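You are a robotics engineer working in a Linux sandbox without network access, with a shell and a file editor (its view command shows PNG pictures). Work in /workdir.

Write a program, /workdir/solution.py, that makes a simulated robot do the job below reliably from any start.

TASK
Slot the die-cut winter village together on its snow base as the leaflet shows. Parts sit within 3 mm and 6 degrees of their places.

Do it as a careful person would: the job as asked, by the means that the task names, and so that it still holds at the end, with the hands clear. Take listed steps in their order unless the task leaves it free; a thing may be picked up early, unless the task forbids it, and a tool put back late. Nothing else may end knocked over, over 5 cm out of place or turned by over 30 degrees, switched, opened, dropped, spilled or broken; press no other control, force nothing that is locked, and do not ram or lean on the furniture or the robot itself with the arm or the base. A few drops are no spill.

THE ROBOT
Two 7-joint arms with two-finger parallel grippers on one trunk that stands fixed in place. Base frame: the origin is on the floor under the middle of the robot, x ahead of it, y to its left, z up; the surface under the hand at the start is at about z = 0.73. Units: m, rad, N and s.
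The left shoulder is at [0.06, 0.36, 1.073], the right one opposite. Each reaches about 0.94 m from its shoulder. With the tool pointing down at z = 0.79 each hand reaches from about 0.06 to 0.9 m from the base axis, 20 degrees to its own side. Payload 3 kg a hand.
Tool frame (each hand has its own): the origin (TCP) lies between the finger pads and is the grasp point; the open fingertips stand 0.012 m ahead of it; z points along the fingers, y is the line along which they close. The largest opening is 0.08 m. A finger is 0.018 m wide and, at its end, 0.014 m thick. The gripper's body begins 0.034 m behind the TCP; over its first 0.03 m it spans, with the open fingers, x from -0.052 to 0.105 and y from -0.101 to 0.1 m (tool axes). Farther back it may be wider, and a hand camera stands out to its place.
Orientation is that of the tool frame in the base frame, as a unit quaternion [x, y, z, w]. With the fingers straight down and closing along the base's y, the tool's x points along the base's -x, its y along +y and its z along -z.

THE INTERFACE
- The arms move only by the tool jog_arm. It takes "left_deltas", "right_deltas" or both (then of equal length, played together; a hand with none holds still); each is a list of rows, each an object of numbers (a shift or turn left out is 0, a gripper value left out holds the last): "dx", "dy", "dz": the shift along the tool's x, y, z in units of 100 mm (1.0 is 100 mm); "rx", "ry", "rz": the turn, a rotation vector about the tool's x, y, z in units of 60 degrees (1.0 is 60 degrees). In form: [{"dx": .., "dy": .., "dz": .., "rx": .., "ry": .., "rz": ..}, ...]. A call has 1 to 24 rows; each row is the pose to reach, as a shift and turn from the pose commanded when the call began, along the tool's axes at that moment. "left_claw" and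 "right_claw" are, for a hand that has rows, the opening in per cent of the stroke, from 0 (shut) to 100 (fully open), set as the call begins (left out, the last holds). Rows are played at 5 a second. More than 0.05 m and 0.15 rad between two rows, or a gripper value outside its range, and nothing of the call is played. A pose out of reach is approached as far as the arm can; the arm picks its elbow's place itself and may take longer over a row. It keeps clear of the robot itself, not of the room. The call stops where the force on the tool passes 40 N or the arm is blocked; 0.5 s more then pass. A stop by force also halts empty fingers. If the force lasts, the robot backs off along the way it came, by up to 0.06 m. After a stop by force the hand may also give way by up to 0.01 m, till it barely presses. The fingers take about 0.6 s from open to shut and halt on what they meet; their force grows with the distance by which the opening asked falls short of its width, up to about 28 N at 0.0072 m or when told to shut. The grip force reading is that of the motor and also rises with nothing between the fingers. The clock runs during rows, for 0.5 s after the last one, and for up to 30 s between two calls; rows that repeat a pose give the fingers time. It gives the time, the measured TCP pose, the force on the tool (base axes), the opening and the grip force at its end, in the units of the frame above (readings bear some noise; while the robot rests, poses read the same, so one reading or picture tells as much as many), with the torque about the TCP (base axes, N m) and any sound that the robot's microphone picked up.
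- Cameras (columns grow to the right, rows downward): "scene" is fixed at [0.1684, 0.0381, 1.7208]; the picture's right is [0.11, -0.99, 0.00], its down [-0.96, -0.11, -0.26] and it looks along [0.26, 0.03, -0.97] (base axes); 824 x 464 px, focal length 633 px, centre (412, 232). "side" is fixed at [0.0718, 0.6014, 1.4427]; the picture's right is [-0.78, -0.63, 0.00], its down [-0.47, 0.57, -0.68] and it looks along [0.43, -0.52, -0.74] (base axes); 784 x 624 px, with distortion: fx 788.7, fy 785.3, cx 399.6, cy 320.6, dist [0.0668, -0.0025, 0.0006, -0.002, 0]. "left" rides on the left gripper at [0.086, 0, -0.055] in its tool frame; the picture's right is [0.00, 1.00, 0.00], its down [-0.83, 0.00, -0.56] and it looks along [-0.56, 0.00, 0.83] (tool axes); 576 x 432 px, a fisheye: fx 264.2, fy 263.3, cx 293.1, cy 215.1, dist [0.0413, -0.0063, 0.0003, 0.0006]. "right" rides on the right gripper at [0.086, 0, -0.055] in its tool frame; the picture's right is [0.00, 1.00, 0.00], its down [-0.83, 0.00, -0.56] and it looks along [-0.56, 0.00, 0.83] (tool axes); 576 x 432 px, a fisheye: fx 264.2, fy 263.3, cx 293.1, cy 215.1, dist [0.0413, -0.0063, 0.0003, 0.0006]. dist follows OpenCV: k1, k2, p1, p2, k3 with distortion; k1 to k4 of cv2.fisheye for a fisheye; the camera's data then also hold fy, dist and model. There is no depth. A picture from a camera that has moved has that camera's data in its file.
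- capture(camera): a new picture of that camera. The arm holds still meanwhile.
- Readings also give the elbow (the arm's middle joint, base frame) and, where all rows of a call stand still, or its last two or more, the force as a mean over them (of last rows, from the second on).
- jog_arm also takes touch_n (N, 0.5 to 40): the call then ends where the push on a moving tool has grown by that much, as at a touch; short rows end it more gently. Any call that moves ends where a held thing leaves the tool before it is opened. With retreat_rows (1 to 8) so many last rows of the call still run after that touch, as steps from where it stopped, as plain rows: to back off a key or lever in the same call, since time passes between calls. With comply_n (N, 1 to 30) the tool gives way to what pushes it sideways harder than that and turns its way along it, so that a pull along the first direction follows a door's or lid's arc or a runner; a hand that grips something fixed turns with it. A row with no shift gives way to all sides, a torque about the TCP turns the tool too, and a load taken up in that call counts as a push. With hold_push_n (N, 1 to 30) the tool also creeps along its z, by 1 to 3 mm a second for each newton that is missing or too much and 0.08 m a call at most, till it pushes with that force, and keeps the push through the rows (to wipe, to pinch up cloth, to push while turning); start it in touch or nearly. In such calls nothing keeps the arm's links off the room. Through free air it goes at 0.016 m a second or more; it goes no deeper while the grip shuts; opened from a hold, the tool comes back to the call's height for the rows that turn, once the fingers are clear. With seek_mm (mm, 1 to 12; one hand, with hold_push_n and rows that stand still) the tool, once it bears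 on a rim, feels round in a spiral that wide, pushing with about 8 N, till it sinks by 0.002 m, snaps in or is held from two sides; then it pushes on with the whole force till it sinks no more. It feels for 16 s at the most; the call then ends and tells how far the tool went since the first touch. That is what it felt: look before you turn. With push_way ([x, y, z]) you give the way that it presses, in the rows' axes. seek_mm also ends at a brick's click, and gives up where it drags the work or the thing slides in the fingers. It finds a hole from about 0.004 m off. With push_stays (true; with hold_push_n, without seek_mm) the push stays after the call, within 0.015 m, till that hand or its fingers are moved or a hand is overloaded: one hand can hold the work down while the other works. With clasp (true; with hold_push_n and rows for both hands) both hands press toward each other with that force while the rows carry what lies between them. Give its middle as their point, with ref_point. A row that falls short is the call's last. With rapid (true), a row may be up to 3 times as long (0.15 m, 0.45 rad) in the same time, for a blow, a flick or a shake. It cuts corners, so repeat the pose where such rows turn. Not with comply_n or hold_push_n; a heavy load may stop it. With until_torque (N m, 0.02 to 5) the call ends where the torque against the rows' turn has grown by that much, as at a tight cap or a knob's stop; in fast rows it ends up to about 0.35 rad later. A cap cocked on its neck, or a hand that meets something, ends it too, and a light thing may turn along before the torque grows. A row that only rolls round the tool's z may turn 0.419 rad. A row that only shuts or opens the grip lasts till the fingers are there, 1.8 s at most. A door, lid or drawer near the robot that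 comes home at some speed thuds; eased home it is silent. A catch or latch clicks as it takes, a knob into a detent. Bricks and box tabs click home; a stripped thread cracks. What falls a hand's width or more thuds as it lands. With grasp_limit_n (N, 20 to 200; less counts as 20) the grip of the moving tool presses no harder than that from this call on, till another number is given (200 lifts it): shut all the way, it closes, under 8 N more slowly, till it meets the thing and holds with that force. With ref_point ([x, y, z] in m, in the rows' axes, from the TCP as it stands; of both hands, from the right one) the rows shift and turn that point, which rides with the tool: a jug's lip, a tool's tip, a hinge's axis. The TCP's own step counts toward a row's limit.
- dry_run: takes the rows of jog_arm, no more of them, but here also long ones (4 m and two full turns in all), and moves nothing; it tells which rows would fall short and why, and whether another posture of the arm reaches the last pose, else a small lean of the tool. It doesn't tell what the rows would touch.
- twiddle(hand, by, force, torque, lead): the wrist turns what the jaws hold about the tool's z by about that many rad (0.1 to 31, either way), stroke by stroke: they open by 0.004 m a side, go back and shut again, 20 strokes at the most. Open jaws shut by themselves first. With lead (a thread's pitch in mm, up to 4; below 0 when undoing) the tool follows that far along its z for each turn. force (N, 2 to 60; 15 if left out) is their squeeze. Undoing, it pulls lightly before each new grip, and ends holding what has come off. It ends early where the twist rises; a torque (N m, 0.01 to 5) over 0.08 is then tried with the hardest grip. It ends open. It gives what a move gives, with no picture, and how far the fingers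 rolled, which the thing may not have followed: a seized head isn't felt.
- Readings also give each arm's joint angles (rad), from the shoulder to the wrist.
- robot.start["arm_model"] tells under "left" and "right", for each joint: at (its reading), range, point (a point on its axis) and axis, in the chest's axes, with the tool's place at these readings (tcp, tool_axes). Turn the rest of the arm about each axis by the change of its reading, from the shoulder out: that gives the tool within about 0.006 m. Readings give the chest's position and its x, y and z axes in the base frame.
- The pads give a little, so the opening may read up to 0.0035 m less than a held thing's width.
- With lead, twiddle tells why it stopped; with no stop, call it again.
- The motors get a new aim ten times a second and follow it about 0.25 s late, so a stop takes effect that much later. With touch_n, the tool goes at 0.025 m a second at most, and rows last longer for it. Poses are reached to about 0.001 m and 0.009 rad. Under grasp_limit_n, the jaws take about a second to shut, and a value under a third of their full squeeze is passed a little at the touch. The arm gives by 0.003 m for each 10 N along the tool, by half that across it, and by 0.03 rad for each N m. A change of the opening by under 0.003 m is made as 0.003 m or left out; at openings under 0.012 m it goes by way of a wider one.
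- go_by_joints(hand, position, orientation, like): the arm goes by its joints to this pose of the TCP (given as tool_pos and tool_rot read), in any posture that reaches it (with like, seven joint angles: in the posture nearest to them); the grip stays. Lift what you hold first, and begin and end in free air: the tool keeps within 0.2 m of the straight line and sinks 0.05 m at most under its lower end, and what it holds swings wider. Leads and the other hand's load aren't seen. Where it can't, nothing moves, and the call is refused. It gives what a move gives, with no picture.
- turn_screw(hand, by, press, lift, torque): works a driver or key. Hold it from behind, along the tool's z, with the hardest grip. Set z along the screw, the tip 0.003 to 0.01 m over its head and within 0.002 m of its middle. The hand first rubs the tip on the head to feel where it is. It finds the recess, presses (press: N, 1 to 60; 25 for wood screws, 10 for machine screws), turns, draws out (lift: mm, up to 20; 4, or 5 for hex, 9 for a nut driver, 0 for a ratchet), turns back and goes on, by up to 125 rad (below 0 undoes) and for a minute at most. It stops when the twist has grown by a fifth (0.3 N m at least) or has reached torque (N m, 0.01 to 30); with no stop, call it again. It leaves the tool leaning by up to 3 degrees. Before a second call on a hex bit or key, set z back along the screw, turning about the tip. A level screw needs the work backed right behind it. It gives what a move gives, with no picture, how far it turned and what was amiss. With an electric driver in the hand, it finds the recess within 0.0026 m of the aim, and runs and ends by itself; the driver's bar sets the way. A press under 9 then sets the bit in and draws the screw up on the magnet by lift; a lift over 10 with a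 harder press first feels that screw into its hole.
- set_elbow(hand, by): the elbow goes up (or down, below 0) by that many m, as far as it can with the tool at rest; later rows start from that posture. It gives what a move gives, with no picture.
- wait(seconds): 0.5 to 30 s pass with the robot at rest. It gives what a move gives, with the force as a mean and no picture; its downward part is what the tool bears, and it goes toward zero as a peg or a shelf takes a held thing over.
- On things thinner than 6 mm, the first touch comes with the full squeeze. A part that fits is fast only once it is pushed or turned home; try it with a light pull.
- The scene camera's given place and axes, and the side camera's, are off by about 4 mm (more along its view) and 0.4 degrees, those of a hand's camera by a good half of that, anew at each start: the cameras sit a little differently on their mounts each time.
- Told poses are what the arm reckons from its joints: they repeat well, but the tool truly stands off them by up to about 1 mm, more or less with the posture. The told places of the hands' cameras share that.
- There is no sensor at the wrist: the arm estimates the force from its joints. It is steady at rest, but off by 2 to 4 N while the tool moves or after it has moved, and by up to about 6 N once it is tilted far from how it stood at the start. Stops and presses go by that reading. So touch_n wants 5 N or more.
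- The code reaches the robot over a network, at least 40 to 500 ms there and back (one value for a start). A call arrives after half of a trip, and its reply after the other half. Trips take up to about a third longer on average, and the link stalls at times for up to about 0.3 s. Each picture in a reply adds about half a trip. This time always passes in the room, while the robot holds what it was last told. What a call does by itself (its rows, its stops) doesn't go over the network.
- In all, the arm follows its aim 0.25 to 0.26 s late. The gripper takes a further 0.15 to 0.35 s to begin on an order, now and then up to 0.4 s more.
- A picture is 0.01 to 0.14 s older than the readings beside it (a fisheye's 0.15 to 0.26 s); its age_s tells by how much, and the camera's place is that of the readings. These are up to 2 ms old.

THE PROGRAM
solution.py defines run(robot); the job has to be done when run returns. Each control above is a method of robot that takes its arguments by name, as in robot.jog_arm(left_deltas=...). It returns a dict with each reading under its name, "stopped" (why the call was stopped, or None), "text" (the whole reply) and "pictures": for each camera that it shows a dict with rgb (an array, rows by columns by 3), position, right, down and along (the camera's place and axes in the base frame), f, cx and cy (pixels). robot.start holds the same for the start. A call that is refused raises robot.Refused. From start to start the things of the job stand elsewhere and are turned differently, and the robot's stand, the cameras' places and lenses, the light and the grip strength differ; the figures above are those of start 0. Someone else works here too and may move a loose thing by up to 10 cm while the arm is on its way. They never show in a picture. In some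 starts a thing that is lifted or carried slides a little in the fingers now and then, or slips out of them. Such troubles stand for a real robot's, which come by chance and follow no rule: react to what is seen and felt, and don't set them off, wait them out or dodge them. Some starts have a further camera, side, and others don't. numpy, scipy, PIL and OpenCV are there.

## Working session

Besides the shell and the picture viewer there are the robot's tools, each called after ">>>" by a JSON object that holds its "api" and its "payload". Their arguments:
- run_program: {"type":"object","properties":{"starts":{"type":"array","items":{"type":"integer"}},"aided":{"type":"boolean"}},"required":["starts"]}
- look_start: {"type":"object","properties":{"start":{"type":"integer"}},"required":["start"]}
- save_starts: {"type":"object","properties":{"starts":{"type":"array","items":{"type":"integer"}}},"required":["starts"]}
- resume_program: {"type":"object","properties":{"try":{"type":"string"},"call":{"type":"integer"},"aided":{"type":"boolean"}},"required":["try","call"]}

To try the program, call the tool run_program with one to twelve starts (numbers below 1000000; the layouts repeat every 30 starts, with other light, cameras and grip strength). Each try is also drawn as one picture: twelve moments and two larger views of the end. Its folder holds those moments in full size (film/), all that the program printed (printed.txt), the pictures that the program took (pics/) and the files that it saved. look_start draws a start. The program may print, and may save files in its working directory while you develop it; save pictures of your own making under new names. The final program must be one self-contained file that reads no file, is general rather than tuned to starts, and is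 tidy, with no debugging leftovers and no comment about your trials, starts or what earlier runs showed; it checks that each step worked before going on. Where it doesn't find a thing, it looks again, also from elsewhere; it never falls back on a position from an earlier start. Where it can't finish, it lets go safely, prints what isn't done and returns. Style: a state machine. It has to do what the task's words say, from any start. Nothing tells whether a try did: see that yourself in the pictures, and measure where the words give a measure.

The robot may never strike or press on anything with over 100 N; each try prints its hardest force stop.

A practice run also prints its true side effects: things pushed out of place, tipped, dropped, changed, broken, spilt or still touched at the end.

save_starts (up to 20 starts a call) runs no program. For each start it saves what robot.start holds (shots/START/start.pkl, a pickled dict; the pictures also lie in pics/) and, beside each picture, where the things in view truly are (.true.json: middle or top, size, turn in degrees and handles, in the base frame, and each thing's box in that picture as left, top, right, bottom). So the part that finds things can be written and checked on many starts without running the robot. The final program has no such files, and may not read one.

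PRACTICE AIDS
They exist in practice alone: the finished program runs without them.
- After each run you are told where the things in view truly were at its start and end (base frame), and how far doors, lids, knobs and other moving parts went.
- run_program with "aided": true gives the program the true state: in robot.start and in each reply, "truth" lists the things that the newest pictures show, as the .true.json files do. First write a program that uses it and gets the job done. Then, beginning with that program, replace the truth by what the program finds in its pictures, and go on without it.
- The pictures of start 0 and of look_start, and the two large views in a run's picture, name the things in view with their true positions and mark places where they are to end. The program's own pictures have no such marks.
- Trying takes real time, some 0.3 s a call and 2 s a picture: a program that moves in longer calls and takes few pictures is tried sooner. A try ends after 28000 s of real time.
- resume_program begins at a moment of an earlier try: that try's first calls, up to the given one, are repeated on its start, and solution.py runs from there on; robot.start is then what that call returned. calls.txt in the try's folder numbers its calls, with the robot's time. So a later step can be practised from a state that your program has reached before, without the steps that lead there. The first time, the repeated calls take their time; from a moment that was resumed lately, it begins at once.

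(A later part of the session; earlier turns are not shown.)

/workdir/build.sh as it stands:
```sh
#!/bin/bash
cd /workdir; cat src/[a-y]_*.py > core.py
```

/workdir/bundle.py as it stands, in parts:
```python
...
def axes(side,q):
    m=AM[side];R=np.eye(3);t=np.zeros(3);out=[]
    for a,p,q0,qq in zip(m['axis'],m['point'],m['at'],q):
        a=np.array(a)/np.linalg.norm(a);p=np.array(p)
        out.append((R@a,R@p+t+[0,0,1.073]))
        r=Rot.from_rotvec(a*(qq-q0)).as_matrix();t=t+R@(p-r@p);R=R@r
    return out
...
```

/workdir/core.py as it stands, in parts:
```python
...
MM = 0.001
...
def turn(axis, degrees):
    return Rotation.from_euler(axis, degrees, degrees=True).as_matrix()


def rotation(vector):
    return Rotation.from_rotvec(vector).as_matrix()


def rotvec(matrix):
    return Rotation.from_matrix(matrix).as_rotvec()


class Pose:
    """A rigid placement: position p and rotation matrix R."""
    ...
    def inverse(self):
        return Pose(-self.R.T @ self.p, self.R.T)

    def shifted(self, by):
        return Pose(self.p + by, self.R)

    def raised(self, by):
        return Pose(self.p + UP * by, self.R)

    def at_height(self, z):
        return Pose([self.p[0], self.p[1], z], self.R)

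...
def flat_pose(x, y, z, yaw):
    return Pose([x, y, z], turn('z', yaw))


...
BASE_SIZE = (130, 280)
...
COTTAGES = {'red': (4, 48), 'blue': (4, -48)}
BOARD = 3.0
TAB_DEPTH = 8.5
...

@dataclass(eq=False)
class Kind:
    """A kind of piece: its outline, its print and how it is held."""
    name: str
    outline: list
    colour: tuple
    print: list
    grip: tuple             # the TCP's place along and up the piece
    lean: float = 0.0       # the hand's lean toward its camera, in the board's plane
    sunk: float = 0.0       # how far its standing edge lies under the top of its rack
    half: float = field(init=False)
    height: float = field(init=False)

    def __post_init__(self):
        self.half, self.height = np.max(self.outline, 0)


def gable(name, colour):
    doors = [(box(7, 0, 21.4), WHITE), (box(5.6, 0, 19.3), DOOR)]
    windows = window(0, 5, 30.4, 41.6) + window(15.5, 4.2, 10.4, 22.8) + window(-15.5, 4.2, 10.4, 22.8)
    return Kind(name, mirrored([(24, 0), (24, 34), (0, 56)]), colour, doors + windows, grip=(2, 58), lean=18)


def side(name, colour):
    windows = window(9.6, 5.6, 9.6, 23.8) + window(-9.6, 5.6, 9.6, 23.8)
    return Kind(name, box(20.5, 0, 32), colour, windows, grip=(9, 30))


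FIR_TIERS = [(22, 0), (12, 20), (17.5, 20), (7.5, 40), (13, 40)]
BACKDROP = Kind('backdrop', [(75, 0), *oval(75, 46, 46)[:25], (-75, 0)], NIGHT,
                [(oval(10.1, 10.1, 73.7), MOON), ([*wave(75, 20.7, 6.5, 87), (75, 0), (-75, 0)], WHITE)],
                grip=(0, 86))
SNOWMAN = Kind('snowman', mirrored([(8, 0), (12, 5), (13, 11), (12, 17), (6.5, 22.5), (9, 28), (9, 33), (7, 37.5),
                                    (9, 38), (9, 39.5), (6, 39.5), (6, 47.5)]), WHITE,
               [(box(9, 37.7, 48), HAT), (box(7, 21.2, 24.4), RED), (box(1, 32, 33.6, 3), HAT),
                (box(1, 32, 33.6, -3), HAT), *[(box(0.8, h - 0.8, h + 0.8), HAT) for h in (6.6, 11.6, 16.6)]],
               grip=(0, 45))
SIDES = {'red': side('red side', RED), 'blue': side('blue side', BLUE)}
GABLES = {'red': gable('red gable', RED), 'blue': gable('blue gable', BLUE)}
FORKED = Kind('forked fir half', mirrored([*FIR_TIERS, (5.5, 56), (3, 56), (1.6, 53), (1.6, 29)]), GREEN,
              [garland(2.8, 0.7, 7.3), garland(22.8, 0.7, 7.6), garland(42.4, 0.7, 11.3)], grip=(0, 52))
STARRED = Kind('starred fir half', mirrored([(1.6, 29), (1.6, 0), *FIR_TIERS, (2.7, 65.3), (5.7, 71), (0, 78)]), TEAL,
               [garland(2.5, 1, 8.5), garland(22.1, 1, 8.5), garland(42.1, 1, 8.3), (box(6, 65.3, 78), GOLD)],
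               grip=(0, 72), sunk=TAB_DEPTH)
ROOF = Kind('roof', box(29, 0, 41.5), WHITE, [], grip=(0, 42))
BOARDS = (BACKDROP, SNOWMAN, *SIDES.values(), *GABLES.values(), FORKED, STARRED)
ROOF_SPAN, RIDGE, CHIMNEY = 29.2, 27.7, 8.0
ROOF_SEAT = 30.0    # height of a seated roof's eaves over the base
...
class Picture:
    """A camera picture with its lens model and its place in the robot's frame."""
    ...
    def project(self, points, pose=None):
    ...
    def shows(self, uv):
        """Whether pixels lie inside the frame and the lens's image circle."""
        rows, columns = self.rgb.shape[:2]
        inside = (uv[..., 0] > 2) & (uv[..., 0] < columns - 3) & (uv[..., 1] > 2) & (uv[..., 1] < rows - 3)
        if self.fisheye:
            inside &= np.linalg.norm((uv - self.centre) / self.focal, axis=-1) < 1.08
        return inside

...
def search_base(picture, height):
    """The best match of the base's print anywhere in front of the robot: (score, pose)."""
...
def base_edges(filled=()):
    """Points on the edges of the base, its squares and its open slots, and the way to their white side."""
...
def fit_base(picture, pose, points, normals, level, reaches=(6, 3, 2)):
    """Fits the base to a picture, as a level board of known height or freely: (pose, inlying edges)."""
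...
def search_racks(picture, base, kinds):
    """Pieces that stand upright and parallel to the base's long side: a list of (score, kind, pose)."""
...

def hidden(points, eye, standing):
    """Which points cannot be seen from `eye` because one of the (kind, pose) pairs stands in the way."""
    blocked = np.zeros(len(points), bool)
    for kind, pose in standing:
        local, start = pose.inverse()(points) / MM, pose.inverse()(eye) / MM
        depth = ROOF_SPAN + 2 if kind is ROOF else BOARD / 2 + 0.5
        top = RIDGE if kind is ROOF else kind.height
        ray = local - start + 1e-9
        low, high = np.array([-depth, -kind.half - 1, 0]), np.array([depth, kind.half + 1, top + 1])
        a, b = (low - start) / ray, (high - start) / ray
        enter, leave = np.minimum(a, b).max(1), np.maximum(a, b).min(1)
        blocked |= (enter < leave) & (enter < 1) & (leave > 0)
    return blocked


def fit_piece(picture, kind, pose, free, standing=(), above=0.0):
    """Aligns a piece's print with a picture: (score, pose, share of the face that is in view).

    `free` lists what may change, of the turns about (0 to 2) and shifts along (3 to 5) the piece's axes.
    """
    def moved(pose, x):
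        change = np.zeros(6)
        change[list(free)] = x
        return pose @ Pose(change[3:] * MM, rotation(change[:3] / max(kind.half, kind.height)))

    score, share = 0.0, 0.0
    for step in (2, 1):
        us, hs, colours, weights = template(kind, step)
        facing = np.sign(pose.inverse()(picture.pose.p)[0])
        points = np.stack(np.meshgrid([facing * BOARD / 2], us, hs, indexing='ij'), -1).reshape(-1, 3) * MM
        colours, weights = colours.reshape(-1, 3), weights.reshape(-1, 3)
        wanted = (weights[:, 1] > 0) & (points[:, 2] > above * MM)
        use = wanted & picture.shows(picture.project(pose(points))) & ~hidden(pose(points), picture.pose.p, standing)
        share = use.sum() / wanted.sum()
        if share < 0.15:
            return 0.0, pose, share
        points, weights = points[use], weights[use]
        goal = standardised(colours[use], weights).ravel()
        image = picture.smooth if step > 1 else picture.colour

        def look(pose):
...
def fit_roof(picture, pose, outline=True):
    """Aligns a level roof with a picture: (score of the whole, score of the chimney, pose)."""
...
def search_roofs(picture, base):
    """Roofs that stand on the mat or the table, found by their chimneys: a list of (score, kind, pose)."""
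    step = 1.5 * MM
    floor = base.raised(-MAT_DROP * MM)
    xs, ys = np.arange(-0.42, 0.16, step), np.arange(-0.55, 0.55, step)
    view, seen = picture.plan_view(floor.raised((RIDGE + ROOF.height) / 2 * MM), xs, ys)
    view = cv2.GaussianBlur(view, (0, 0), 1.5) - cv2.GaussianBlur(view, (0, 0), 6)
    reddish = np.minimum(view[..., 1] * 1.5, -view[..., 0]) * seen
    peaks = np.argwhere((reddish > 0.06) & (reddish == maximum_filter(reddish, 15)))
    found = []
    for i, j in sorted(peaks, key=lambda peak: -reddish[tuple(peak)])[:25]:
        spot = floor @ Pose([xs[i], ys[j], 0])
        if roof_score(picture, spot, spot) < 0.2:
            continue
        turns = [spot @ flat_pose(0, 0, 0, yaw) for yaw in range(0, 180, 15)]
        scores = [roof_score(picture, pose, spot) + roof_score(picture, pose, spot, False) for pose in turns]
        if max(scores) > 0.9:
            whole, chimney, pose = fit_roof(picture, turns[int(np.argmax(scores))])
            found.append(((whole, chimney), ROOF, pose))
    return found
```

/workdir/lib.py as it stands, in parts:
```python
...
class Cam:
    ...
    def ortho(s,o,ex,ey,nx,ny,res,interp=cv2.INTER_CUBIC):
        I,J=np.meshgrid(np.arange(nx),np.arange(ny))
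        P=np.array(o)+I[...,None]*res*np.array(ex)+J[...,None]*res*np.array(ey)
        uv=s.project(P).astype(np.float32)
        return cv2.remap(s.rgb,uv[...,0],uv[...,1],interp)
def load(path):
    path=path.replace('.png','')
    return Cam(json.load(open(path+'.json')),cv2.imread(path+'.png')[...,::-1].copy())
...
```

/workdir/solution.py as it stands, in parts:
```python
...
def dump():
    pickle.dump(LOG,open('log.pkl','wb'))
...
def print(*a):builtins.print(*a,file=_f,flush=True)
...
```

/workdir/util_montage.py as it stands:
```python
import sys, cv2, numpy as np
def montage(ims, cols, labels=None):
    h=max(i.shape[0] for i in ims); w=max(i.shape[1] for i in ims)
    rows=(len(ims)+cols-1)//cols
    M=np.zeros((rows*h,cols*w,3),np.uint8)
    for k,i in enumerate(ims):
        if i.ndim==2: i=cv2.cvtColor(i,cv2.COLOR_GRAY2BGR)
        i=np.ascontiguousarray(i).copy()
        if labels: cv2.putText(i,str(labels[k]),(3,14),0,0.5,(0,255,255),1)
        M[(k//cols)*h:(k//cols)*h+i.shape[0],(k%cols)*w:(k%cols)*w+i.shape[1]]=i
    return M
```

```bash
cd /workdir; sed -i 's/np.arange(-0.42, 0.16, step)/np.arange(-0.42, 0.11, step)/; s/found.append(((whole, chimney), ROOF, pose))/found.append((min(whole + 0.3, chimney), ROOF, pose))/' src/f_roofs.py; ./build.sh; cat > t_scene.py <<'E'
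from core import *
import pickle,time,json
for s in range(30):
    S=pickle.load(open(f'shots/{s}/start.pkl','rb'))
    out=[];bs=[]
    for name,d in S['pictures'].items():
        p=Picture(d);sc,b=search_base(p,.757);bs.append((sc,name,b))
    bs.sort(key=lambda a:-a[0]);b=bs[0][2]
    R=[]
    for name,d in S['pictures'].items():
        for sc,k,q in search_roofs(Picture(d),b):
            if sc>.68 and all(np.linalg.norm(q.p-r.p)>.03 for r in R):R.append(q)
    print(s,(b.p[:2]*1e3).round(),' '.join('%s%.2f%s'%(n[:2],sc,'' if q is None or np.linalg.norm(q.p-b.p)<.02 else '!') for sc,n,q in bs),'|',' '.join('(%d %d r%d)'%(*(q.p[:2]*1e3),np.hypot(q.p[0]-.06,abs(q.p[1])-.36)*1e3) for q in R),np.round(S['chest position'],3),np.round(S['left_tool_pos'],2),np.round(S['right_tool_pos'],2))
E
python t_scene.py
```

```text
0 [480.  57.] sc0.83 si0.82 ri0.75 le0.74 | (413 286 r361) (293 303 r240) [ 0.    -0.     1.073] [0.58 0.34 0.99] [ 0.51 -0.25  1.  ]
1 [488.  -3.] si0.87 sc0.85 le0.82 ri0.70 | (415 239 r374) (364 -43 r439) [0.    0.    1.073] [0.6  0.17 1.02] [ 0.57 -0.33  1.03]
2 [588.   5.] ri0.80 le0.76 si0.73 sc0.37 | (399 -53 r457) (517 241 r472) [-0.    -0.     1.073] [0.61 0.18 0.99] [ 0.55 -0.31  1.02]
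3 [538.   7.] si0.86 le0.79 sc0.75 ri0.73 | (348 121 r374) [-0.     0.     1.073] [0.66 0.24 1.09] [ 0.6  -0.32  1.04]
4 [482.   3.] le0.90 ri0.83 si0.75 sc0.67 |  [ 0.    -0.     1.073] [0.48 0.04 1.01] [ 0.43 -0.34  1.07]
5 [482. 103.] le0.88 si0.84 ri0.82 sc0.42 | (287 4 r421) (336 203 r317) [ 0.    -0.     1.073] [0.47 0.23 1.06] [ 0.55 -0.13  1.09]
6 [530.  53.] le0.76 ri0.75 sc0.74 si0.73 | (380 117 r401) (316 -120 r350) [-0.    -0.     1.073] [0.47 0.24 0.98] [ 0.49 -0.23  1.09]
7 [632. -95.] le0.81 ri0.79 si0.78 sc0.78 | (485 -179 r462) [-0.    -0.     1.073] [0.62 0.13 1.06] [ 0.55 -0.38  1.06]
8 [530.  53.] le0.84 si0.84 ri0.80 sc0.29! | (429 -45 r485) [-0.     0.     1.073] [0.57 0.21 1.01] [ 0.58 -0.24  1.05]
9 [486.   5.] le0.91 si0.89 ri0.85 sc0.78 | (308 106 r354) (302 232 r273) [0.    0.    1.073] [0.55 0.17 1.07] [ 0.49 -0.25  1.06]
10 [574. -47.] sc0.86 si0.84 le0.83 ri0.83 | (446 210 r413) [-0.    -0.     1.073] [0.68 0.15 1.02] [ 0.46 -0.22  1.  ]
11 [534.   5.] le0.83 ri0.80 si0.79 sc0.23! | (331 -286 r281) (467 208 r435) [0.    0.    1.073] [0.54 0.18 1.02] [ 0.47 -0.25  1.02]
12 [486.  57.] le0.81 si0.80 ri0.77 sc0.31 | (305 143 r327) (335 -2 r451) [0.    0.    1.073] [0.51 0.19 0.99] [ 0.52 -0.28  1.06]
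13 [486.   5.] le0.89 sc0.85 si0.81 ri0.70 |  [ 0.    -0.     1.073] [0.58 0.19 1.04] [ 0.55 -0.37  1.04]
14 [488.  53.] si0.88 le0.87 ri0.36 sc0.22! | (360 -4 r465) [-0.     0.     1.073] [0.55 0.14 1.06] [ 0.59 -0.34  1.  ]
15 [532.   3.] le0.77 ri0.76 sc0.70 si0.52 |  [-0.     0.     1.073] [0.57 0.2  0.99] [ 0.55 -0.27  1.05]
16 [534. -95.] le0.77 ri0.76 sc0.76 si0.74 | (408 -3 r498) (349 -147 r359) [0.    0.    1.073] [0.48 0.06 0.98] [ 0.42 -0.31  1.01]
17 [584. -43.] ri0.80 le0.79 si0.78 sc0.22! | (387 -201 r364) (442 42 r497) [0.    0.    1.073] [0.48 0.07 1.01] [ 0.45 -0.37  1.08]
18 [484. -47.] le0.87 ri0.85 si0.83 sc0.36 | (298 76 r370) (322 -71 r389) [0.    0.    1.073] [0.54 0.14 1.03] [ 0.45 -0.29  1.06]
19 [636.   5.] le0.79 si0.76 ri0.75 sc0.29 | (493 248 r447) (436 -151 r430) (717 -331 r657) (405 157 r400) [0.    0.    1.073] [0.52 0.16 1.04] [ 0.5  -0.28  1.07]
20 [484.   5.] ri0.85 sc0.84 si0.84 le0.67 |  [-0.     0.     1.073] [0.66 0.21 1.09] [ 0.55 -0.29  1.06]
21 [534. -43.] ri0.76 si0.74 le0.72 sc0.72 | (349 253 r308) (352 -149 r360) [ 0.    -0.     1.073] [0.66 0.19 0.99] [ 0.53 -0.27  1.02]
22 [582.   3.] le0.90 ri0.88 sc0.86 si0.81 | (402 -6 r491) [-0.    -0.     1.073] [0.63 0.17 1.09] [ 0.51 -0.38  1.08]
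23 [532. 103.] le0.88 sc0.86 si0.84 ri0.84 | (343 46 r422) (311 -60 r391) [0.    0.    1.073] [0.52 0.19 1.04] [ 0.58 -0.19  1.08]
24 [534. -45.] si0.79 ri0.79 le0.75 sc0.72 | (426 -80 r460) [ 0.    -0.     1.073] [0.67 0.18 1.05] [ 0.42 -0.32  1.03]
25 [482. -49.] le0.86 si0.85 ri0.78 sc0.42 | (295 129 r329) (303 -94 r360) [-0.     0.     1.073] [0.48 0.06 1.03] [ 0.5  -0.37  1.  ]
26 [540.  -3.] si0.86 sc0.86 ri0.85 le0.80 | (407 -108 r429) (355 -31 r441) [0.    0.    1.073] [0.64 0.13 0.99] [ 0.59 -0.31  1.07]
27 [586. 103.] le0.86 sc0.81 ri0.80 si0.21! | (411 207 r382) [-0.     0.     1.073] [0.46 0.24 1.08] [ 0.55 -0.24  1.01]
28 [582.  53.] le0.75 si0.74 ri0.74 sc0.73 | (363 -43 r438) [ 0.    -0.     1.073] [0.55 0.21 1.01] [ 0.62 -0.26  1.08]
29 [632.  51.] le0.86 si0.82 ri0.81 sc0.77 | (457 23 r520) (516 154 r500) [ 0.    -0.     1.073] [0.59 0.2  1.09] [ 0.62 -0.23  1.04]
```

```bash
cd /workdir; python -c "
from lib import *
from util_montage import montage
ims=[];lab=[]
for s in (2,5,8,11,14,17,19,25):
  S=pickle.load(open(f'shots/{s}/start.pkl','rb'))
  c=Cam(S['pictures']['scene'])
  o=c.ortho([1.3,1.1,.745],[0,-1,0],[-1,0,0],440,290,.005,cv2.INTER_LINEAR)[...,::-1].copy()
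  for y in(-.75,.75): cv2.line(o,(int((1.1-y)/.005),0),(int((1.1-y)/.005),290),(0,0,255),1)
  ims.append(o);lab.append(s)
cv2.imwrite('v/a.png',montage(ims,4,lab))
"
```

```text
(no output)
```

View /workdir/v/a.png

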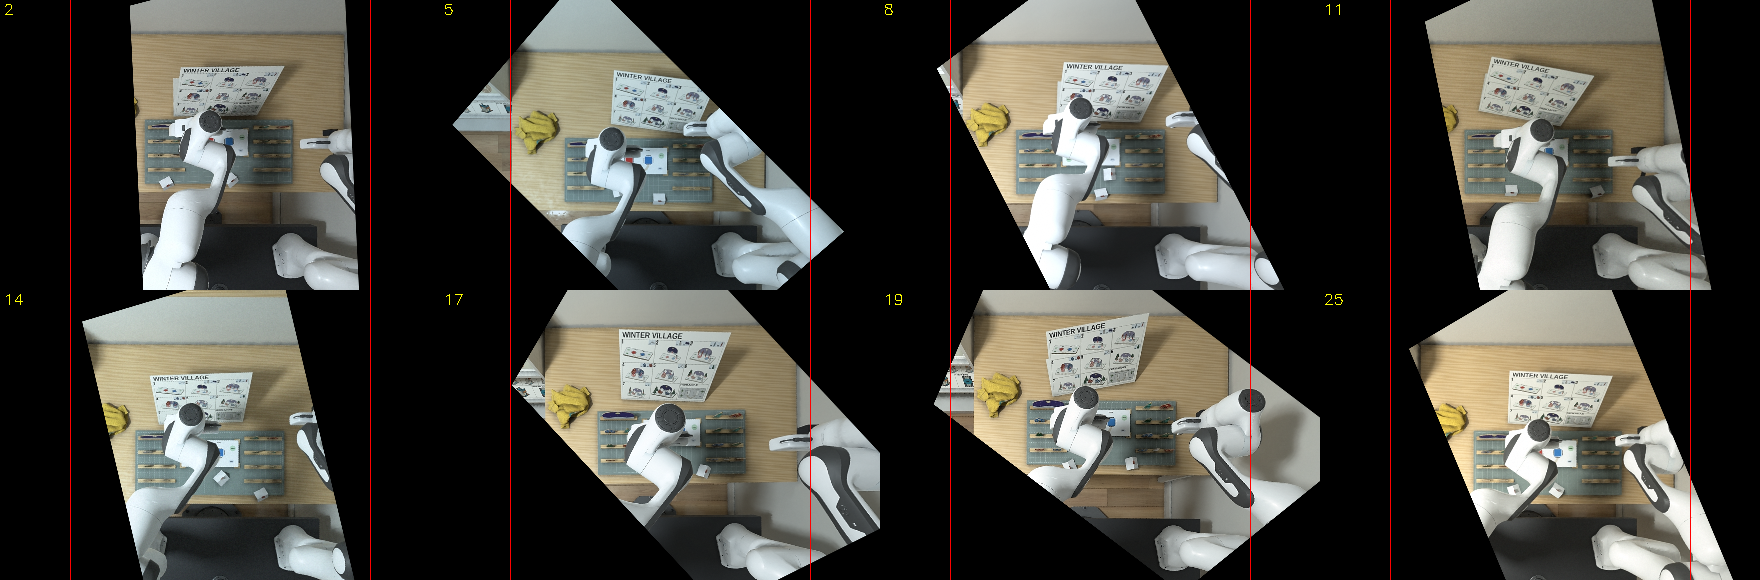

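```bash
cd /workdir
python - <<'E'
s=open('src/b_kit.py').read()
s=s.replace('''    """A kind of piece: its outline, its print and how it is held."""''','''    """A kind of piece: its outline, its ground colour and the shapes printed on both its faces."""''')
s=s.replace('''    grip: tuple             # the TCP's place along and up the piece
    lean: float = 0.0       # the hand's lean toward its camera, in the board's plane
''','')
s=s.replace(", grip=(2, 58), lean=18","").replace(", grip=(9, 30)","").replace(",\n                grip=(0, 86))",")").replace(",\n               grip=(0, 45))",")").replace(", grip=(0, 52)","").replace("grip=(0, 72), ","").replace(", grip=(0, 42)","")
s=s.replace("        self.half, self.height = np.max(self.outline, 0)\n",'''        self.half, self.height = np.max(self.outline, 0)
''')
a=s.index("@dataclass(eq=False)\nclass Place")
s=s[:a]+'''@dataclass(eq=False)
class Place:
    """Where a piece belongs on the base, and how the hand holds it so as to clear what stands there by then."""
    kind: Kind
    x: float
    y: float
    grip: float                 # the TCP's height on the piece
    slots: tuple = ()           # offset along the piece and length of each slot that takes a tab
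    crosswise: bool = False
    z: float = 0.0
    aside: float = 0.0          # the TCP's offset along the piece, toward the hand's camera
    lean: float = 0.0           # the hand's lean in degrees, away from the base's middle
    detour: float = 0.0         # offset in x while the piece sinks past its neighbours' ends
    opening: float = 12.0       # of the fingers, to let go

    @property
    def pose(self):
        return flat_pose(self.x * MM, self.y * MM, self.z * MM, 90 if self.crosswise else 0)

    def __str__(self):
        return f'{self.kind.name} at ({self.x:g}, {self.y:g})'


WALL_SLOT = ((0, 24.4),)
FIRS = ((26, 112), (26, -112), (-34, 108))
PLACES = [
    Place(BACKDROP, 53, 0, 86, ((45, 20.4), (-45, 20.4))),
    Place(SNOWMAN, -38, -106, 45, ((0, 13.4),)),
    *[Place(SIDES[colour], x, y + math.copysign(22.5, y * out), 30, WALL_SLOT, crosswise=True, aside=9)
      for colour, (x, y) in COTTAGES.items() for out in (1, -1)],
    *[Place(GABLES[colour], x + 22.5, y, 59, WALL_SLOT, lean=20, detour=2, opening=7)
      for colour, (x, y) in COTTAGES.items()],
    *[Place(GABLES[colour], x - 22.5, y, 58, WALL_SLOT, lean=9, detour=-2) for colour, (x, y) in COTTAGES.items()],
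    *[Place(ROOF, x, y, 42.5, crosswise=True, z=ROOF_SEAT) for x, y in COTTAGES.values()],
    *[Place(FORKED, x, y, 52, ((0, 18.5),)) for x, y in FIRS],
    *[Place(STARRED, x, y, 72, crosswise=True) for x, y in FIRS],
]

'''
open('src/b_kit.py','w').write(s)
s=open('src/e_pieces.py').read()
a=s.index("def hidden(");b=s.index("def fit_piece")
s=s[:a]+'''def bounds(kind, pose):
    """A box round a piece: its pose and two corners."""
    depth = ROOF_SPAN + 2 if kind is ROOF else BOARD / 2 + 0.5
    top = RIDGE if kind is ROOF else kind.height
    return pose, (-depth, -kind.half - 1, 0), (depth, kind.half + 1, top + 1)


def hidden(points, eye, boxes):
    """Which points cannot be seen from `eye` because one of the boxes stands in the way."""
    blocked = np.zeros(len(points), bool)
    for pose, low, high in boxes:
        start = pose.inverse()(eye) / MM
        ray = pose.inverse()(points) / MM - start + 1e-9
        a, b = (low - start) / ray, (high - start) / ray
        enter, leave = np.minimum(a, b).max(1), np.maximum(a, b).min(1)
        blocked |= (enter < leave) & (enter < 1) & (leave > 0)
    return blocked


'''+s[b:].replace("standing=()","boxes=()").replace("picture.pose.p, standing)","picture.pose.p, boxes)")
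open('src/e_pieces.py','w').write(s)
E
cat > src/g_arm.py <<'E'

# ---------------------------------------------------------------- the arms

DOWN = turn('y', 180)
FINGERTIP = 12 * MM
STROKE = 80.0
EYE = np.array([0.086, 0.0, -0.055])
TOUCH = 8.0


class Trouble(Exception):
    """A move was refused or ran into something that it should not have met."""


class Arm:
    """One arm with its gripper and hand camera. It keeps its own estimate of the base, as its camera sees it."""

    def __init__(self, robot, name):
        self.robot, self.name = robot, name
        self.side = 1 if name == 'left' else -1
        model, chest = robot.start['arm_model'][name], np.array(robot.start['chest position'])
        self.model_angles, self.limits = np.array(model['at']), np.array(model['range'])
        self.pivots, self.axes = np.array(model['point']) + chest, np.array(model['axis'])
        self.model_tool = Pose(np.array(model['tcp']) + chest, np.array(model['tool_axes']).T)
        self.mount = Pose()
        self.base = None
        self.read(robot.start)
        self.aim = self.pose

    def read(self, reply):
        self.pose = Pose(reply[f'{self.name}_tool_pos'], Rotation.from_quat(reply[f'{self.name}_tool_rot']).as_matrix())
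        self.width = reply[f'{self.name}_width'] / MM
        self.stopped = reply['stopped']

    def distance(self, point):
        """The level distance of a point from the shoulder."""
        return float(np.linalg.norm((point - self.pivots[0])[:2]))

    def posture(self, goal):
        """Joint angles for a pose of the tool, clear of their limits and with the elbow turned outward."""
        heading = math.atan2(*(goal.p - self.pivots[0])[1::-1])
        outward = self.side * np.array([-math.sin(heading), math.cos(heading), 0])
        swivel = np.interp(self.distance(goal.p), (0.35, 0.55), (0.12, 0.03))

        def errors(angles):
            chain, pivots = Pose(), []
            for pivot, spin in zip(self.pivots, rotation(self.axes * (angles - self.model_angles)[:, None])):
                pivots.append(chain(pivot))
                chain = chain @ Pose(pivot - spin @ pivot, spin)
            tool = chain @ self.model_tool
            margin = np.minimum(angles - self.limits[:, 0], self.limits[:, 1] - angles)
            return np.concatenate([(tool.p - goal.p) * 100, rotvec(tool.R.T @ goal.R) * 30,
                                   np.maximum(0.3 - margin, 0), [((pivots[3] - pivots[0]) @ outward - swivel) * 10]])

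        seed = np.array([-self.side * heading, 0.3, 0, 2.2, 0, 0.6, 0])
        seed[6] = self.axes[6, 2] * (Pose(R=goal.R @ DOWN).yaw * math.pi / 180 - heading)
        seed = np.clip(seed, self.limits[:, 0] + 0.1, self.limits[:, 1] - 0.1)
        rough = least_squares(lambda q: errors(q) * np.r_[[0.1] * 6, [1] * 8], seed, bounds=self.limits.T, max_nfev=25)
        return least_squares(errors, rough.x, bounds=self.limits.T, max_nfev=25).x

    def swing(self, goal):
        """Goes to a pose high in free air by the joints, which also puts the elbow back in its place."""
        try:
            self.read(self.robot.go_by_joints(hand=self.name, position=goal.p.tolist(),
                                              orientation=Rotation.from_matrix(goal.R).as_quat().tolist(),
                                              like=self.posture(goal).tolist()))
        except self.robot.Refused:
            self.move(goal)
            return
        self.aim = self.pose if self.stopped else goal
        if self.stopped:
            raise Trouble(self.stopped)

    def play(self, poses, opening=None, **options):
        """Plays poses as rows; returns whether all of them were played."""
        if opening is not None:
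            options[f'{self.name}_claw'] = 100 * opening / STROKE
        for first in range(0, len(poses), 24):
            steps = [self.aim.inverse() @ pose for pose in poses[first:first + 24]]
            rows = [dict(zip(('dx', 'dy', 'dz', 'rx', 'ry', 'rz'),
                             map(float, [*step.p * 10, *rotvec(step.R) * 3 / math.pi]))) for step in steps]
            try:
                self.read(self.robot.jog_arm(**{f'{self.name}_deltas': rows}, **options))
            except self.robot.Refused as refusal:
                raise Trouble(str(refusal)) from refusal
            if self.stopped:
                self.aim = self.pose
                return False
            self.aim = self.aim @ steps[-1]
        return True

    def path(self, goals, pace):
        poses, start = [], self.aim
        for goal in goals:
            spin = rotvec(start.R.T @ goal.R)
            count = math.ceil(max(np.linalg.norm(goal.p - start.p) / pace, np.linalg.norm(spin) / 0.13, 1))
            poses += [Pose(start.p + (goal.p - start.p) * k / count, start.R @ rotation(spin * k / count))
                      for k in range(1, count + 1)]
            start = goal
        return poses

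    def move(self, *goals, pace=0.03, opening=None):
        """Goes in straight lines through free air."""
        if not self.play(self.path(goals, pace) + [goals[-1]], opening):
            raise Trouble(self.stopped)
        if np.linalg.norm(self.pose.p - goals[-1].p) > 6 * MM:
            self.aim = self.pose
            raise Trouble(f'the {self.name} hand fell short of its goal')

    def feel(self, *goals, pace=1.5 * MM):
        """Creeps along straight lines; returns whether the tool met something on the way."""
        return not self.play(self.path(goals, pace), touch_n=TOUCH)

    def settle(self, goal):
        """Takes out the level error that friction leaves at a pose; returns how far the aim then lies off it."""
        for _ in range(3):
            error = (self.pose.p - goal.p) * (1, 1, 0)
            if np.linalg.norm(error) < 0.3 * MM:
                break
            self.move(self.aim.shifted(-error))
        return (self.aim.p - goal.p) * (1, 1, 0)

    def grip(self, opening):
        self.play([self.aim] * 5, opening)

    def rise_to(self, z):
        if self.aim.p[2] < z:
            self.move(self.aim.at_height(z))

    @property
    def holding(self):
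        return 1.2 < self.width < BOARD + 1.5

    def look(self):
        return Picture(self.robot.capture(camera=self.name)['pictures'][self.name], self.mount)

    def boxes(self):
        """Boxes round the two fingers and the gripper's body."""
        inner, outer = self.width / 2 - 2, self.width / 2 + 27
        return [(self.pose, (-12, inner, -40), (12, outer, 14)), (self.pose, (-12, -outer, -40), (12, -inner, 14)),
                (self.pose, (-60, -105, -120), (34, 105, -31))]

E
cat > src/h_job.py <<'E'

# ---------------------------------------------------------------- the job

BASE_HEIGHT = 0.757     # first guess only: it is measured by touch
TRAVEL = 0.21           # over the base, for moves by the joints
SURVEY = ((-0.065, 0.25), (0.065, 0.25), (-0.11, 0.04), (-0.13, 0.3), (0.0, 0.16), (-0.02, 0.33))
NUDGES = ((0, 0), (0, 2.2), (0, -2.2), (1.2, 0), (-1.2, 0), (0, 4.4), (0, -4.4), (0, 6.6), (0, -6.6))
ATTEMPTS = 4


class State(Enum):
    FIND_BASE = auto()
    CALIBRATE = auto()
    SURVEY = auto()
    CHOOSE = auto()
    LOCATE = auto()
    GRASP = auto()
    CARRY = auto()
    INSERT = auto()
    RELEASE = auto()
    CHECK = auto()
    BACK_OFF = auto()
    REVIEW = auto()
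    FINISH = auto()


@dataclass(eq=False)
class Piece:
    """A piece that has been seen, with its pose in the base's frame."""
    kind: Kind
    pose: Pose
    score: float


def facing(pose, way):
    """The pose or its half turn, whichever has its y axis toward `way`: a piece is the same both ways round."""
    return pose if pose.R[:, 1] @ way >= 0 else pose @ flat_pose(0, 0, 0, 180)


def eye_pose(eye, way):
    """The tool's pose, fingers down, that has the camera at `eye` and on the side `way` of the fingers."""
    turned = turn('z', math.degrees(math.atan2(-way[1], -way[0]))) @ DOWN
    return Pose(eye - turned @ EYE, turned)


class Job:
    """The state machine: each state is a method that returns the next state."""

    def __init__(self, robot):
        self.robot = robot
        self.left, self.right = Arm(robot, 'left'), Arm(robot, 'right')
        self.arm = None
        self.pieces = []
        self.done = []
        self.tries = {place: 0 for place in PLACES}
        self.surveys = 0
        self.place = self.piece = self.hold = self.seat = None

    def run(self):
        state = State.FIND_BASE
        while state is not State.FINISH:
            try:
                state = getattr(self, state.name.lower())()
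            except Trouble as trouble:
                print(f'{state.name}: {trouble}')
                state = State.BACK_OFF if self.place and state is not State.BACK_OFF else State.FINISH
        self.finish()

    # ---- helpers

    def use(self, arm):
        """Makes one arm the working one, with the other parked."""
        if arm is not self.arm:
            self.park(self.left if arm is self.right else self.right)
            self.arm = arm
        return arm

    def park(self, arm):
        x, y, z = arm.base.p
        goal = eye_pose(np.array([0.5, y + arm.side * 0.58, z + 0.37]), (0, arm.side))
        if np.linalg.norm(arm.aim.p - goal.p) > 0.02:
            arm.rise_to(z + TRAVEL)
            arm.swing(goal)

    def travel(self, goal):
        """Takes the empty working hand over everything to a pose, in a fresh posture."""
        arm = self.arm
        height = arm.base.p[2] + TRAVEL
        arm.rise_to(height)
        arm.swing(goal.at_height(max(height, goal.p[2])))
        arm.move(goal, opening=20)

    def standing(self, without=None):
        """Kind and pose of all that is known to stand on the base or beside it, as the working arm sees it."""
        things = [thing for thing in self.done + self.pieces if thing is not without]
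        return [(thing.kind, self.arm.base @ thing.pose) for thing in things]

    def obstacles(self, without=None):
        return self.arm.boxes() + [bounds(kind, pose) for kind, pose in self.standing(without)]

    def visible_edges(self, picture, base, boxes):
        points, normals = base_edges(self.done)
        clear = ~hidden(base(points), picture.pose.p, boxes)
        return points[clear], normals[clear]

    def track_base(self, picture, boxes):
        """Updates the working arm's estimate of the base; returns whether the base was where it was expected."""
        arm = self.arm
        points, normals = self.visible_edges(picture, arm.base, boxes)
        base, match = fit_base(picture, arm.base, points, normals, level=True, reaches=(4, 2))
        if len(match.points) < max(30, 0.35 * picture.shows(picture.project(base(points))).sum()):
            return False
        arm.base = base
        return True

    def note_pieces(self, picture):
        """Adds what a picture shows to the list of pieces, keeping the better of two sightings at one spot."""
        base, boxes = self.arm.base, self.arm.boxes()
        seen = [(score, kind, pose) for score, kind, pose in search_roofs(picture, base) if score > 0.72]
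        for _, kind, pose in search_racks(picture, base, BOARDS):
            score, pose, share = fit_piece(picture, kind, pose, (3, 4), boxes, kind.sunk)
            if score > 0.64 and share > 0.6:
                seen.append((score, kind, pose))
        for score, kind, pose in seen:
            pose = base.inverse() @ pose
            if (np.abs(pose.p[:2]) < np.array(BASE_SIZE) / 2 * MM + 0.02).all():
                continue
            rivals = [piece for piece in self.pieces if np.linalg.norm((piece.pose.p - pose.p)[:2]) < 0.035]
            if all(score > piece.score for piece in rivals):
                self.pieces = [piece for piece in self.pieces if piece not in rivals] + [Piece(kind, pose, score)]

    def missing(self):
        """The kinds of which fewer pieces have been found than places are open."""
        wanted = [place.kind for place in PLACES if place not in self.done and self.tries[place] < ATTEMPTS]
        found = [piece.kind for piece in self.pieces]
        return {kind for kind in wanted if wanted.count(kind) > found.count(kind)}

    def camera_side(self, place):
        """The side of the fingers on which the camera rides while a piece goes into its place."""
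        return np.array([-1, 0, 0] if place.crosswise else [0, self.arm.side, 0])

    # ---- states

    def find_base(self):
        score, base = max((search_base(Picture(data), BASE_HEIGHT) for data in self.robot.start['pictures'].values()),
                          key=lambda found: found[0])
        for arm in (self.left, self.right):
            if score < 0.6:
                arm.move(Pose([0.5, arm.side * 0.2, 1.1], DOWN))
                score, base = search_base(arm.look(), BASE_HEIGHT)
        if score < 0.6:
            print('The snow base was not found.')
            return State.FINISH
        self.left.base = self.right.base = base
        return State.CALIBRATE

    def calibrate(self):
        """Each hand looks at the base with its wrist at several turns and feels its height."""
        for arm in (self.right, self.left):
            self.use(arm)
            views = []
            for x, y, yaw in ((-0.03, 0.07, 0), (0.02, 0, 0), (0, 0, 90), (-0.03, 0, 170), (-0.03, 0.06, 90)):
                goal = arm.base @ Pose([x, y * arm.side, 0.125], turn('z', -arm.side * yaw) @ DOWN)
                if views:
                    arm.move(goal)
                else:
                    self.travel(goal)
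                picture = arm.look()
                _, guess = search_base(picture, arm.base.p[2])
                points, normals = self.visible_edges(picture, guess, arm.boxes())
                base, match = fit_base(picture, guess, points, normals, level=False, reaches=(8, 4, 2, 2))
                if len(match.points) < 0.5 * len(points):
                    raise Trouble('the base does not look as it should')
                views.append((picture, match))
            _, base, _ = calibrate(views, base)
            spot = base @ Pose([-0.045, arm.side * 0.06, FINGERTIP], turn('z', -arm.side * 90) @ DOWN)
            arm.move(spot.raised(0.016), opening=0)
            if not arm.feel(spot.raised(-0.014)):
                raise Trouble('the base was not felt')
            top = arm.pose.p[2] - FINGERTIP
            arm.move(spot.raised(0.1))
            arm.mount, base, _ = calibrate(views, base, top)
            arm.base = flat_pose(*base.p, base.yaw)
        return State.SURVEY

    def survey(self):
        """Looks over the mat from one spot after another until a piece is known for every open place."""
        self.surveys += 1
        self.pieces = []
        for spots in (SURVEY[:2], SURVEY[2:3], SURVEY[3:]):
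            for arm in sorted((self.left, self.right), key=lambda arm: arm is not self.arm):
                for x, y in spots:
                    if self.missing():
                        self.use(arm)
                        goal = eye_pose(arm.base([x, arm.side * y, 0.215]), (0, arm.side))
                        self.travel(goal.shifted([max(0.4 - goal.p[0], 0), 0, 0]))
                        self.note_pieces(arm.look())
        return State.CHOOSE

    def choose(self):
        """Takes up the next open place in the leaflet's order, with the nearest piece and the handier arm."""
        self.place = next((place for place in PLACES if place not in self.done), None)
        if self.place is None:
            return State.REVIEW
        self.tries[self.place] += 1
        if self.tries[self.place] > ATTEMPTS:
            return State.FINISH
        pieces = [piece for piece in self.pieces if piece.kind is self.place.kind]
        if not pieces:
            return State.SURVEY
        self.piece = min(pieces, key=lambda piece: np.linalg.norm(piece.pose.p - self.place.pose.p))
        spot = self.arm.base(self.piece.pose.p)
        near, far = (self.left, self.right) if self.piece.pose.p[1] > 0 else (self.right, self.left)
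        cramped = self.piece.kind is ROOF and near.distance(spot) < 0.34 and far.distance(spot) < 0.78
        self.use(far if cramped else near)
        return State.LOCATE

    def locate(self):
        """Measures the piece from close by, with the wrist turned as it will be for the grasp."""
        arm, piece = self.arm, self.piece
        pose = arm.base @ piece.pose
        if piece.kind is ROOF:
            pose = facing(pose, np.array([-0.6, arm.side, 0]))
            self.travel(eye_pose(pose([0, 0.07, 0.19]), pose.R[:, 1]))
            whole, chimney, pose = fit_roof(arm.look(), pose)
            found = whole > 0.4 and chimney > 0.75
        else:
            pose = facing(pose, np.array([0, arm.side, 0]))
            toward_middle = arm.base.R[:, 0] * (0.08 if piece.pose.p[0] < -0.03 else -0.08)
            self.travel(eye_pose(pose([0, 0.05, 0.18]) + toward_middle, pose.R[:, 1]))
            score, pose, _ = fit_piece(arm.look(), piece.kind, pose, (2, 3, 4), self.obstacles(piece), piece.kind.sunk)
            found = score > 0.68
        if not found:
            return State.SURVEY
        piece.pose = arm.base.inverse() @ pose
        return State.GRASP

    def grasp(self):
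        arm, place = self.arm, self.place
        pose = arm.base @ self.piece.pose
        self.seat = facing(place.pose, self.camera_side(place))
        lean = place.lean * np.sign(self.seat.p @ self.seat.R[:, 1])
        hold = Pose([0, place.aside * MM, place.grip * MM], turn('x', -lean) @ turn('z', -90) @ DOWN)
        goal = pose @ hold
        above = goal.at_height(pose.p[2] + (place.kind.height + 5) * MM + FINGERTIP)
        arm.move(goal.at_height(arm.aim.p[2]), above.raised(0.01), above, opening=20)
        if arm.feel(goal.shifted(arm.settle(above)), pace=3 * MM):
            raise Trouble(f'the fingers met something over the {place.kind.name}')
        arm.grip(0)
        if not arm.holding:
            raise Trouble(f'the {place.kind.name} is not between the fingers')
        offset = pose.inverse()(arm.pose.p)
        self.hold = Pose([0, offset[1], offset[2]], hold.R)
        self.pieces.remove(self.piece)
        return State.CARRY

    def carry(self):
        """Lifts the piece just over all that stands near its way and takes it over its place."""
        arm, place = self.arm, self.place
        goal = (arm.base @ self.seat @ self.hold).shifted(arm.base.R[:, 0] * place.detour * MM)
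        way = np.linspace(arm.aim.p[:2], goal.p[:2], 30)
        tops = [pose.p[2] + kind.height * MM for kind, pose in self.standing()
                if np.linalg.norm(way - pose.p[:2], axis=1).min() < (kind.half + place.kind.half + 25) * MM]
        height = max([arm.base.p[2] + 0.02, *tops]) + (12 + TAB_DEPTH) * MM + self.hold.p[2]
        arm.move(arm.aim.raised(0.014), pace=5 * MM)
        arm.move(arm.aim.at_height(height), goal.at_height(height))
        if not arm.holding:
            raise Trouble(f'the {place.kind.name} is no longer held')
        return State.INSERT

    def insert(self):
        """Lowers the piece by feel; where it lands beside its slot, tries again a little to each side."""
        arm, place = self.arm, self.place
        detour = arm.base.R[:, 0] * place.detour * MM
        entry = (FORKED.height if place.kind is STARRED else 24 if place.kind is ROOF else 34 if place.detour else 12)
        start = (entry + 6) * MM
        arm.move((arm.base @ self.seat @ self.hold).shifted(detour).raised(start), pace=0.015)
        held = bounds(place.kind, (arm.pose @ self.hold.inverse()).raised(-TAB_DEPTH * MM))
        if not self.track_base(arm.look(), self.obstacles() + [held]):
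            raise Trouble('the base is not where it was')
        hover = 14 * MM if place.slots else start
        for across, along in NUDGES:
            goal = arm.base @ self.seat @ Pose([across * MM, along * MM, 0]) @ self.hold
            if arm.aim.p[2] > goal.p[2] + hover + MM:
                arm.feel(goal.shifted(detour).raised(hover), pace=3 * MM)
            arm.move(goal.raised(hover))
            goal = goal.shifted(arm.settle(goal))
            arm.feel(goal.raised(12 * MM), pace=2.5 * MM) or arm.feel(goal.raised(-1.5 * MM), pace=1 * MM)
            if not arm.holding:
                raise Trouble(f'the {place.kind.name} is no longer held')
            if arm.pose.p[2] - goal.p[2] < 4.5 * MM:
                return State.RELEASE
            arm.move(arm.aim.at_height(goal.p[2] + hover))
        raise Trouble(f'the {place.kind.name} does not go in')

    def release(self):
        arm = self.arm
        arm.grip(self.place.opening)
        arm.move(arm.aim.raised(0.022), pace=6 * MM)
        self.done.append(self.place)
        return State.CHECK

    def inspect(self, place):
        """Looks at a seated piece: (score, its pose relative to its place)."""
        arm = self.arm
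        pose = facing(arm.base @ place.pose, self.camera_side(place))
        away = arm.base.R @ ([0, arm.side * 0.085, 0] if place.crosswise else [-0.085, 0, 0])
        eye = pose([0, 0.05, 0]) + away * (place.kind is not ROOF)
        goal = eye_pose(eye, pose.R[:, 1]).at_height(arm.base.p[2] + 0.125)
        arm.move(arm.aim.at_height(max(goal.p[2], arm.aim.p[2])), goal)
        picture = arm.look()
        if place.kind is ROOF:
            _, score, seen = fit_roof(picture, pose, outline=False)
        else:
            score, seen, _ = fit_piece(picture, place.kind, pose, (0, 1, 4, 5), self.obstacles(place))
        return score, pose.inverse() @ seen

    def check(self):
        score, error = self.inspect(self.place)
        print(f'{self.place}: in')
        return State.CHOOSE

    def back_off(self):
        arm = self.arm
        arm.grip(max(arm.width, 12))
        arm.rise_to(arm.base.p[2] + 0.13)
        return State.SURVEY

    def review(self):
        return State.FINISH

    def finish(self):
        for arm in (self.left, self.right):
            if arm.base is not None:
                self.park(arm)
        for place in PLACES:
            if place not in self.done:
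                print(f'Not done: {place}')


def run(robot):
    Job(robot).run()
E
cat > src/z_dev.py <<'E'


# ======== development logging (not part of the final file)
import builtins, pickle, time, traceback
_f = open('out.txt', 'w')
_S = dict(n=0, pic=0, t=0, truth=None, log=[])
def print(*a): builtins.print('[%d p%d %.0fs]' % (_S['n'], _S['pic'], _S['t']), *a, file=_f, flush=True)
def _r(v, k=1000, d=1): return np.round(np.asarray(v) * k, d).tolist()
class _Proxy:
    def __init__(s, r): s.r = r; s.start = r.start; s.Refused = r.Refused
    def __getattr__(s, name):
        def call(**kw):
            _S['n'] += 1
            try: o = getattr(s.r, name)(**kw)
            except s.r.Refused as e:
                print('REFUSED', name, str(e)[:300]); raise
            if name == 'capture':
                _S['pic'] += 1
                if o.get('truth') is not None: _S['truth'] = o['truth']
            else: _S['t'] = o['t']
            _S['log'].append((_S['n'], name, {k: v for k, v in kw.items() if 'deltas' not in k}, {k: v for k, v in o.items() if k not in ('pictures', 'arm_model')}))
            if o.get('stopped') and 'touch' not in o['stopped']: print('STOP', o['stopped'][:150])
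            for l in o['text'].split('\n'):
                if 'heard' in l or 'leant' in l: print('TEXT', l[:150])
            return o
        return call
def _wrap(owner, name, after, before=None):
    old = getattr(owner, name) if not isinstance(owner, dict) else owner[name]
    def new(*a, **k):
        b = before(*a, **k) if before else None
        o = old(*a, **k); after(o, b, *a, **k); return o
    if isinstance(owner, dict): owner[name] = new
    else: setattr(owner, name, new)
def _q(a):
    o = [l for l in _S['log'] if l[1] != 'capture'][-1][3]
    return 'q%s elb%s' % (_r(o[a.name + '_joint angles'], 1, 2), _r(o[a.name + '_elbow'], 1, 2))
def _last(a, key): return [l for l in _S['log'] if l[1] != 'capture'][-1][3][a.name + '_' + key]
_wrap(globals(), 'calibrate', lambda o, b, *a: print('cal', _r(o[0].p), _r(rotvec(o[0].R)), _r(o[1].p), _r(rotvec(o[1].R), 57.3, 2), round(o[2], 2)))
_wrap(Arm, 'swing', lambda o, b, a, g: print('  swing', a.name, _r(g.p, 1, 2), 'err', _r(a.pose.p - g.p), _q(a)))
_wrap(Arm, 'settle', lambda o, b, a, g: print('  settle', b, '->', _r((a.pose.p - g.p)[:2]), 'aim', _r(o[:2])), lambda a, g: _r((a.pose.p - g.p)[:2]))
_wrap(Arm, 'feel', lambda o, b, a, *g, **k: print('  feel', o, 'rest', _r(a.pose.p - g[-1].p), 'F', _last(a, 'wrist_force'), 'w', round(a.width, 1)))
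_wrap(Job, 'track_base', lambda o, b, j, *a: print('  track', o, _r((b.inverse() @ j.arm.base).p[:2], d=2), round(j.arm.base.yaw - b.yaw, 2), _S.get('fb')), lambda j, *a: j.arm.base)
_wrap(globals(), 'fit_base', lambda o, b, p, pose, pts, *a, **k: _S.update(fb=(len(o[1].points), int(p.shows(p.project(pose(pts))).sum()))))
_wrap(globals(), 'fit_piece', lambda o, b, *a, **k: _S.update(fp=(round(o[0], 2), round(o[2], 2))))
_wrap(globals(), 'fit_roof', lambda o, b, *a, **k: _S.update(fp=(round(o[0], 2), round(o[1], 2))))
_wrap(Job, 'survey', lambda o, b, j: print('survey', len(j.pieces), 'min', round(min([p.score for p in j.pieces] + [1]), 2), [k.name for k in j.missing()], [(_r(p.pose.p[:2], d=0), round(p.score, 2)) for p in j.pieces if p.kind is ROOF]))
_wrap(Job, 'locate', lambda o, b, j: print('locate', j.place, j.arm.name, o.name, _S['fp'], 'moved', _r((j.piece.pose.p - b.p)[:2]), 'yaw', round(j.piece.pose.yaw, 1)), lambda j: j.piece.pose)
_wrap(Job, 'grasp', lambda o, b, j: print('  grasp w', round(j.arm.width, 1), 'hold', _r(j.hold.p), 'F', _last(j.arm, 'wrist_force'), _q(j.arm)))
_wrap(Job, 'carry', lambda o, b, j: print('  carry', _r(j.arm.pose.p, 1, 3), _q(j.arm)))
_wrap(Job, 'inspect', lambda o, b, j, p: print('  inspect', p, _S['fp'], _r(o[1].p), _r(rotvec(o[1].R), 57.3), 'mid', _r(o[1]([0, 0, p.kind.height / 2000]) - [0, 0, p.kind.height / 2000])))
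def run(robot):
    t = time.process_time()
    try:
        job = Job(_Proxy(robot)); job.run()
    except Exception:
        print(traceback.format_exc()); builtins.print('EXC', traceback.format_exc()[-600:])
    print('cpu', round(time.process_time() - t))
    pickle.dump(_S['log'], open('log.pkl', 'wb'))
E
cat > build.sh <<'E'
#!/bin/bash
cd /workdir; cat src/[a-y]_*.py > core.py
if [ "$1" = final ]; then cp core.py solution.py; else cat core.py src/z_dev.py > solution.py; fi
E
./build.sh; cat > t_post.py <<'E'
from core import *
import pickle,time
class R: start=pickle.load(open('shots/5/start.pkl','rb'))
for name in('left','right'):
    a=Arm(R,name);print(a.axes[[0,6],2])
    for p,way in(([.43,.3,.97],(0,1)),([.5,.55,1.07],(0,1)),([.45,.05,.97],(-1,0)),([.3,-.3,.97],(-1,-.5)),([.3,.0,.97],(1,.8)),([.63,.2,.97],(0,1))):
        t=time.time();g=eye_pose(np.zeros(3),(way[0],way[1]*a.side));g=Pose(np.array(p)*(1,a.side,1),g.R)
        print(name,p,way,a.posture(g).round(2),round(time.time()-t,2))
E
python t_post.py
```

```text
[-1.  1.]
left [0.43, 0.3, 0.97] (0, 1) [ 0.89 -0.5  -0.77  2.73 -0.46  0.84 -1.06] 0.02
left [0.5, 0.55, 1.07] (0, 1) [ 0.4  -0.28 -0.77  2.29 -0.22  1.06 -1.81] 0.01
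left [0.45, 0.05, 0.97] (-1, 0) [-0.93  0.17  1.61  2.36 -0.24  0.81  0.84] 0.01
left [0.3, -0.3, 0.97] (-1, -0.5) [ 1.01  0.59  0.27  1.52 -0.17  1.06  1.78] 0.01
left [0.3, 0.0, 0.97] (1, 0.8) [ 1.92 -0.32 -0.95  2.56 -0.36  0.8  -1.21] 0.02
left [0.63, 0.2, 0.97] (0, 1) [-0.13  0.27  0.42  2.02 -0.14  0.88 -1.2 ] 0.01
[ 1. -1.]
right [0.43, 0.3, 0.97] (0, 1) [ 0.89 -0.5  -0.77  2.73 -0.46  0.84 -1.06] 0.01
right [0.5, 0.55, 1.07] (0, 1) [ 0.4  -0.28 -0.77  2.29 -0.22  1.06 -1.8 ] 0.01
right [0.45, 0.05, 0.97] (-1, 0) [-0.94  0.17  1.61  2.36 -0.24  0.81  0.85] 0.01
right [0.3, -0.3, 0.97] (-1, -0.5) [ 1.01  0.58  0.27  1.52 -0.17  1.06  1.78] 0.01
right [0.3, 0.0, 0.97] (1, 0.8) [ 1.92 -0.32 -0.95  2.56 -0.36  0.8  -1.21] 0.02
right [0.63, 0.2, 0.97] (0, 1) [-0.13  0.27  0.42  2.02 -0.14  0.88 -1.2 ] 0.01
```

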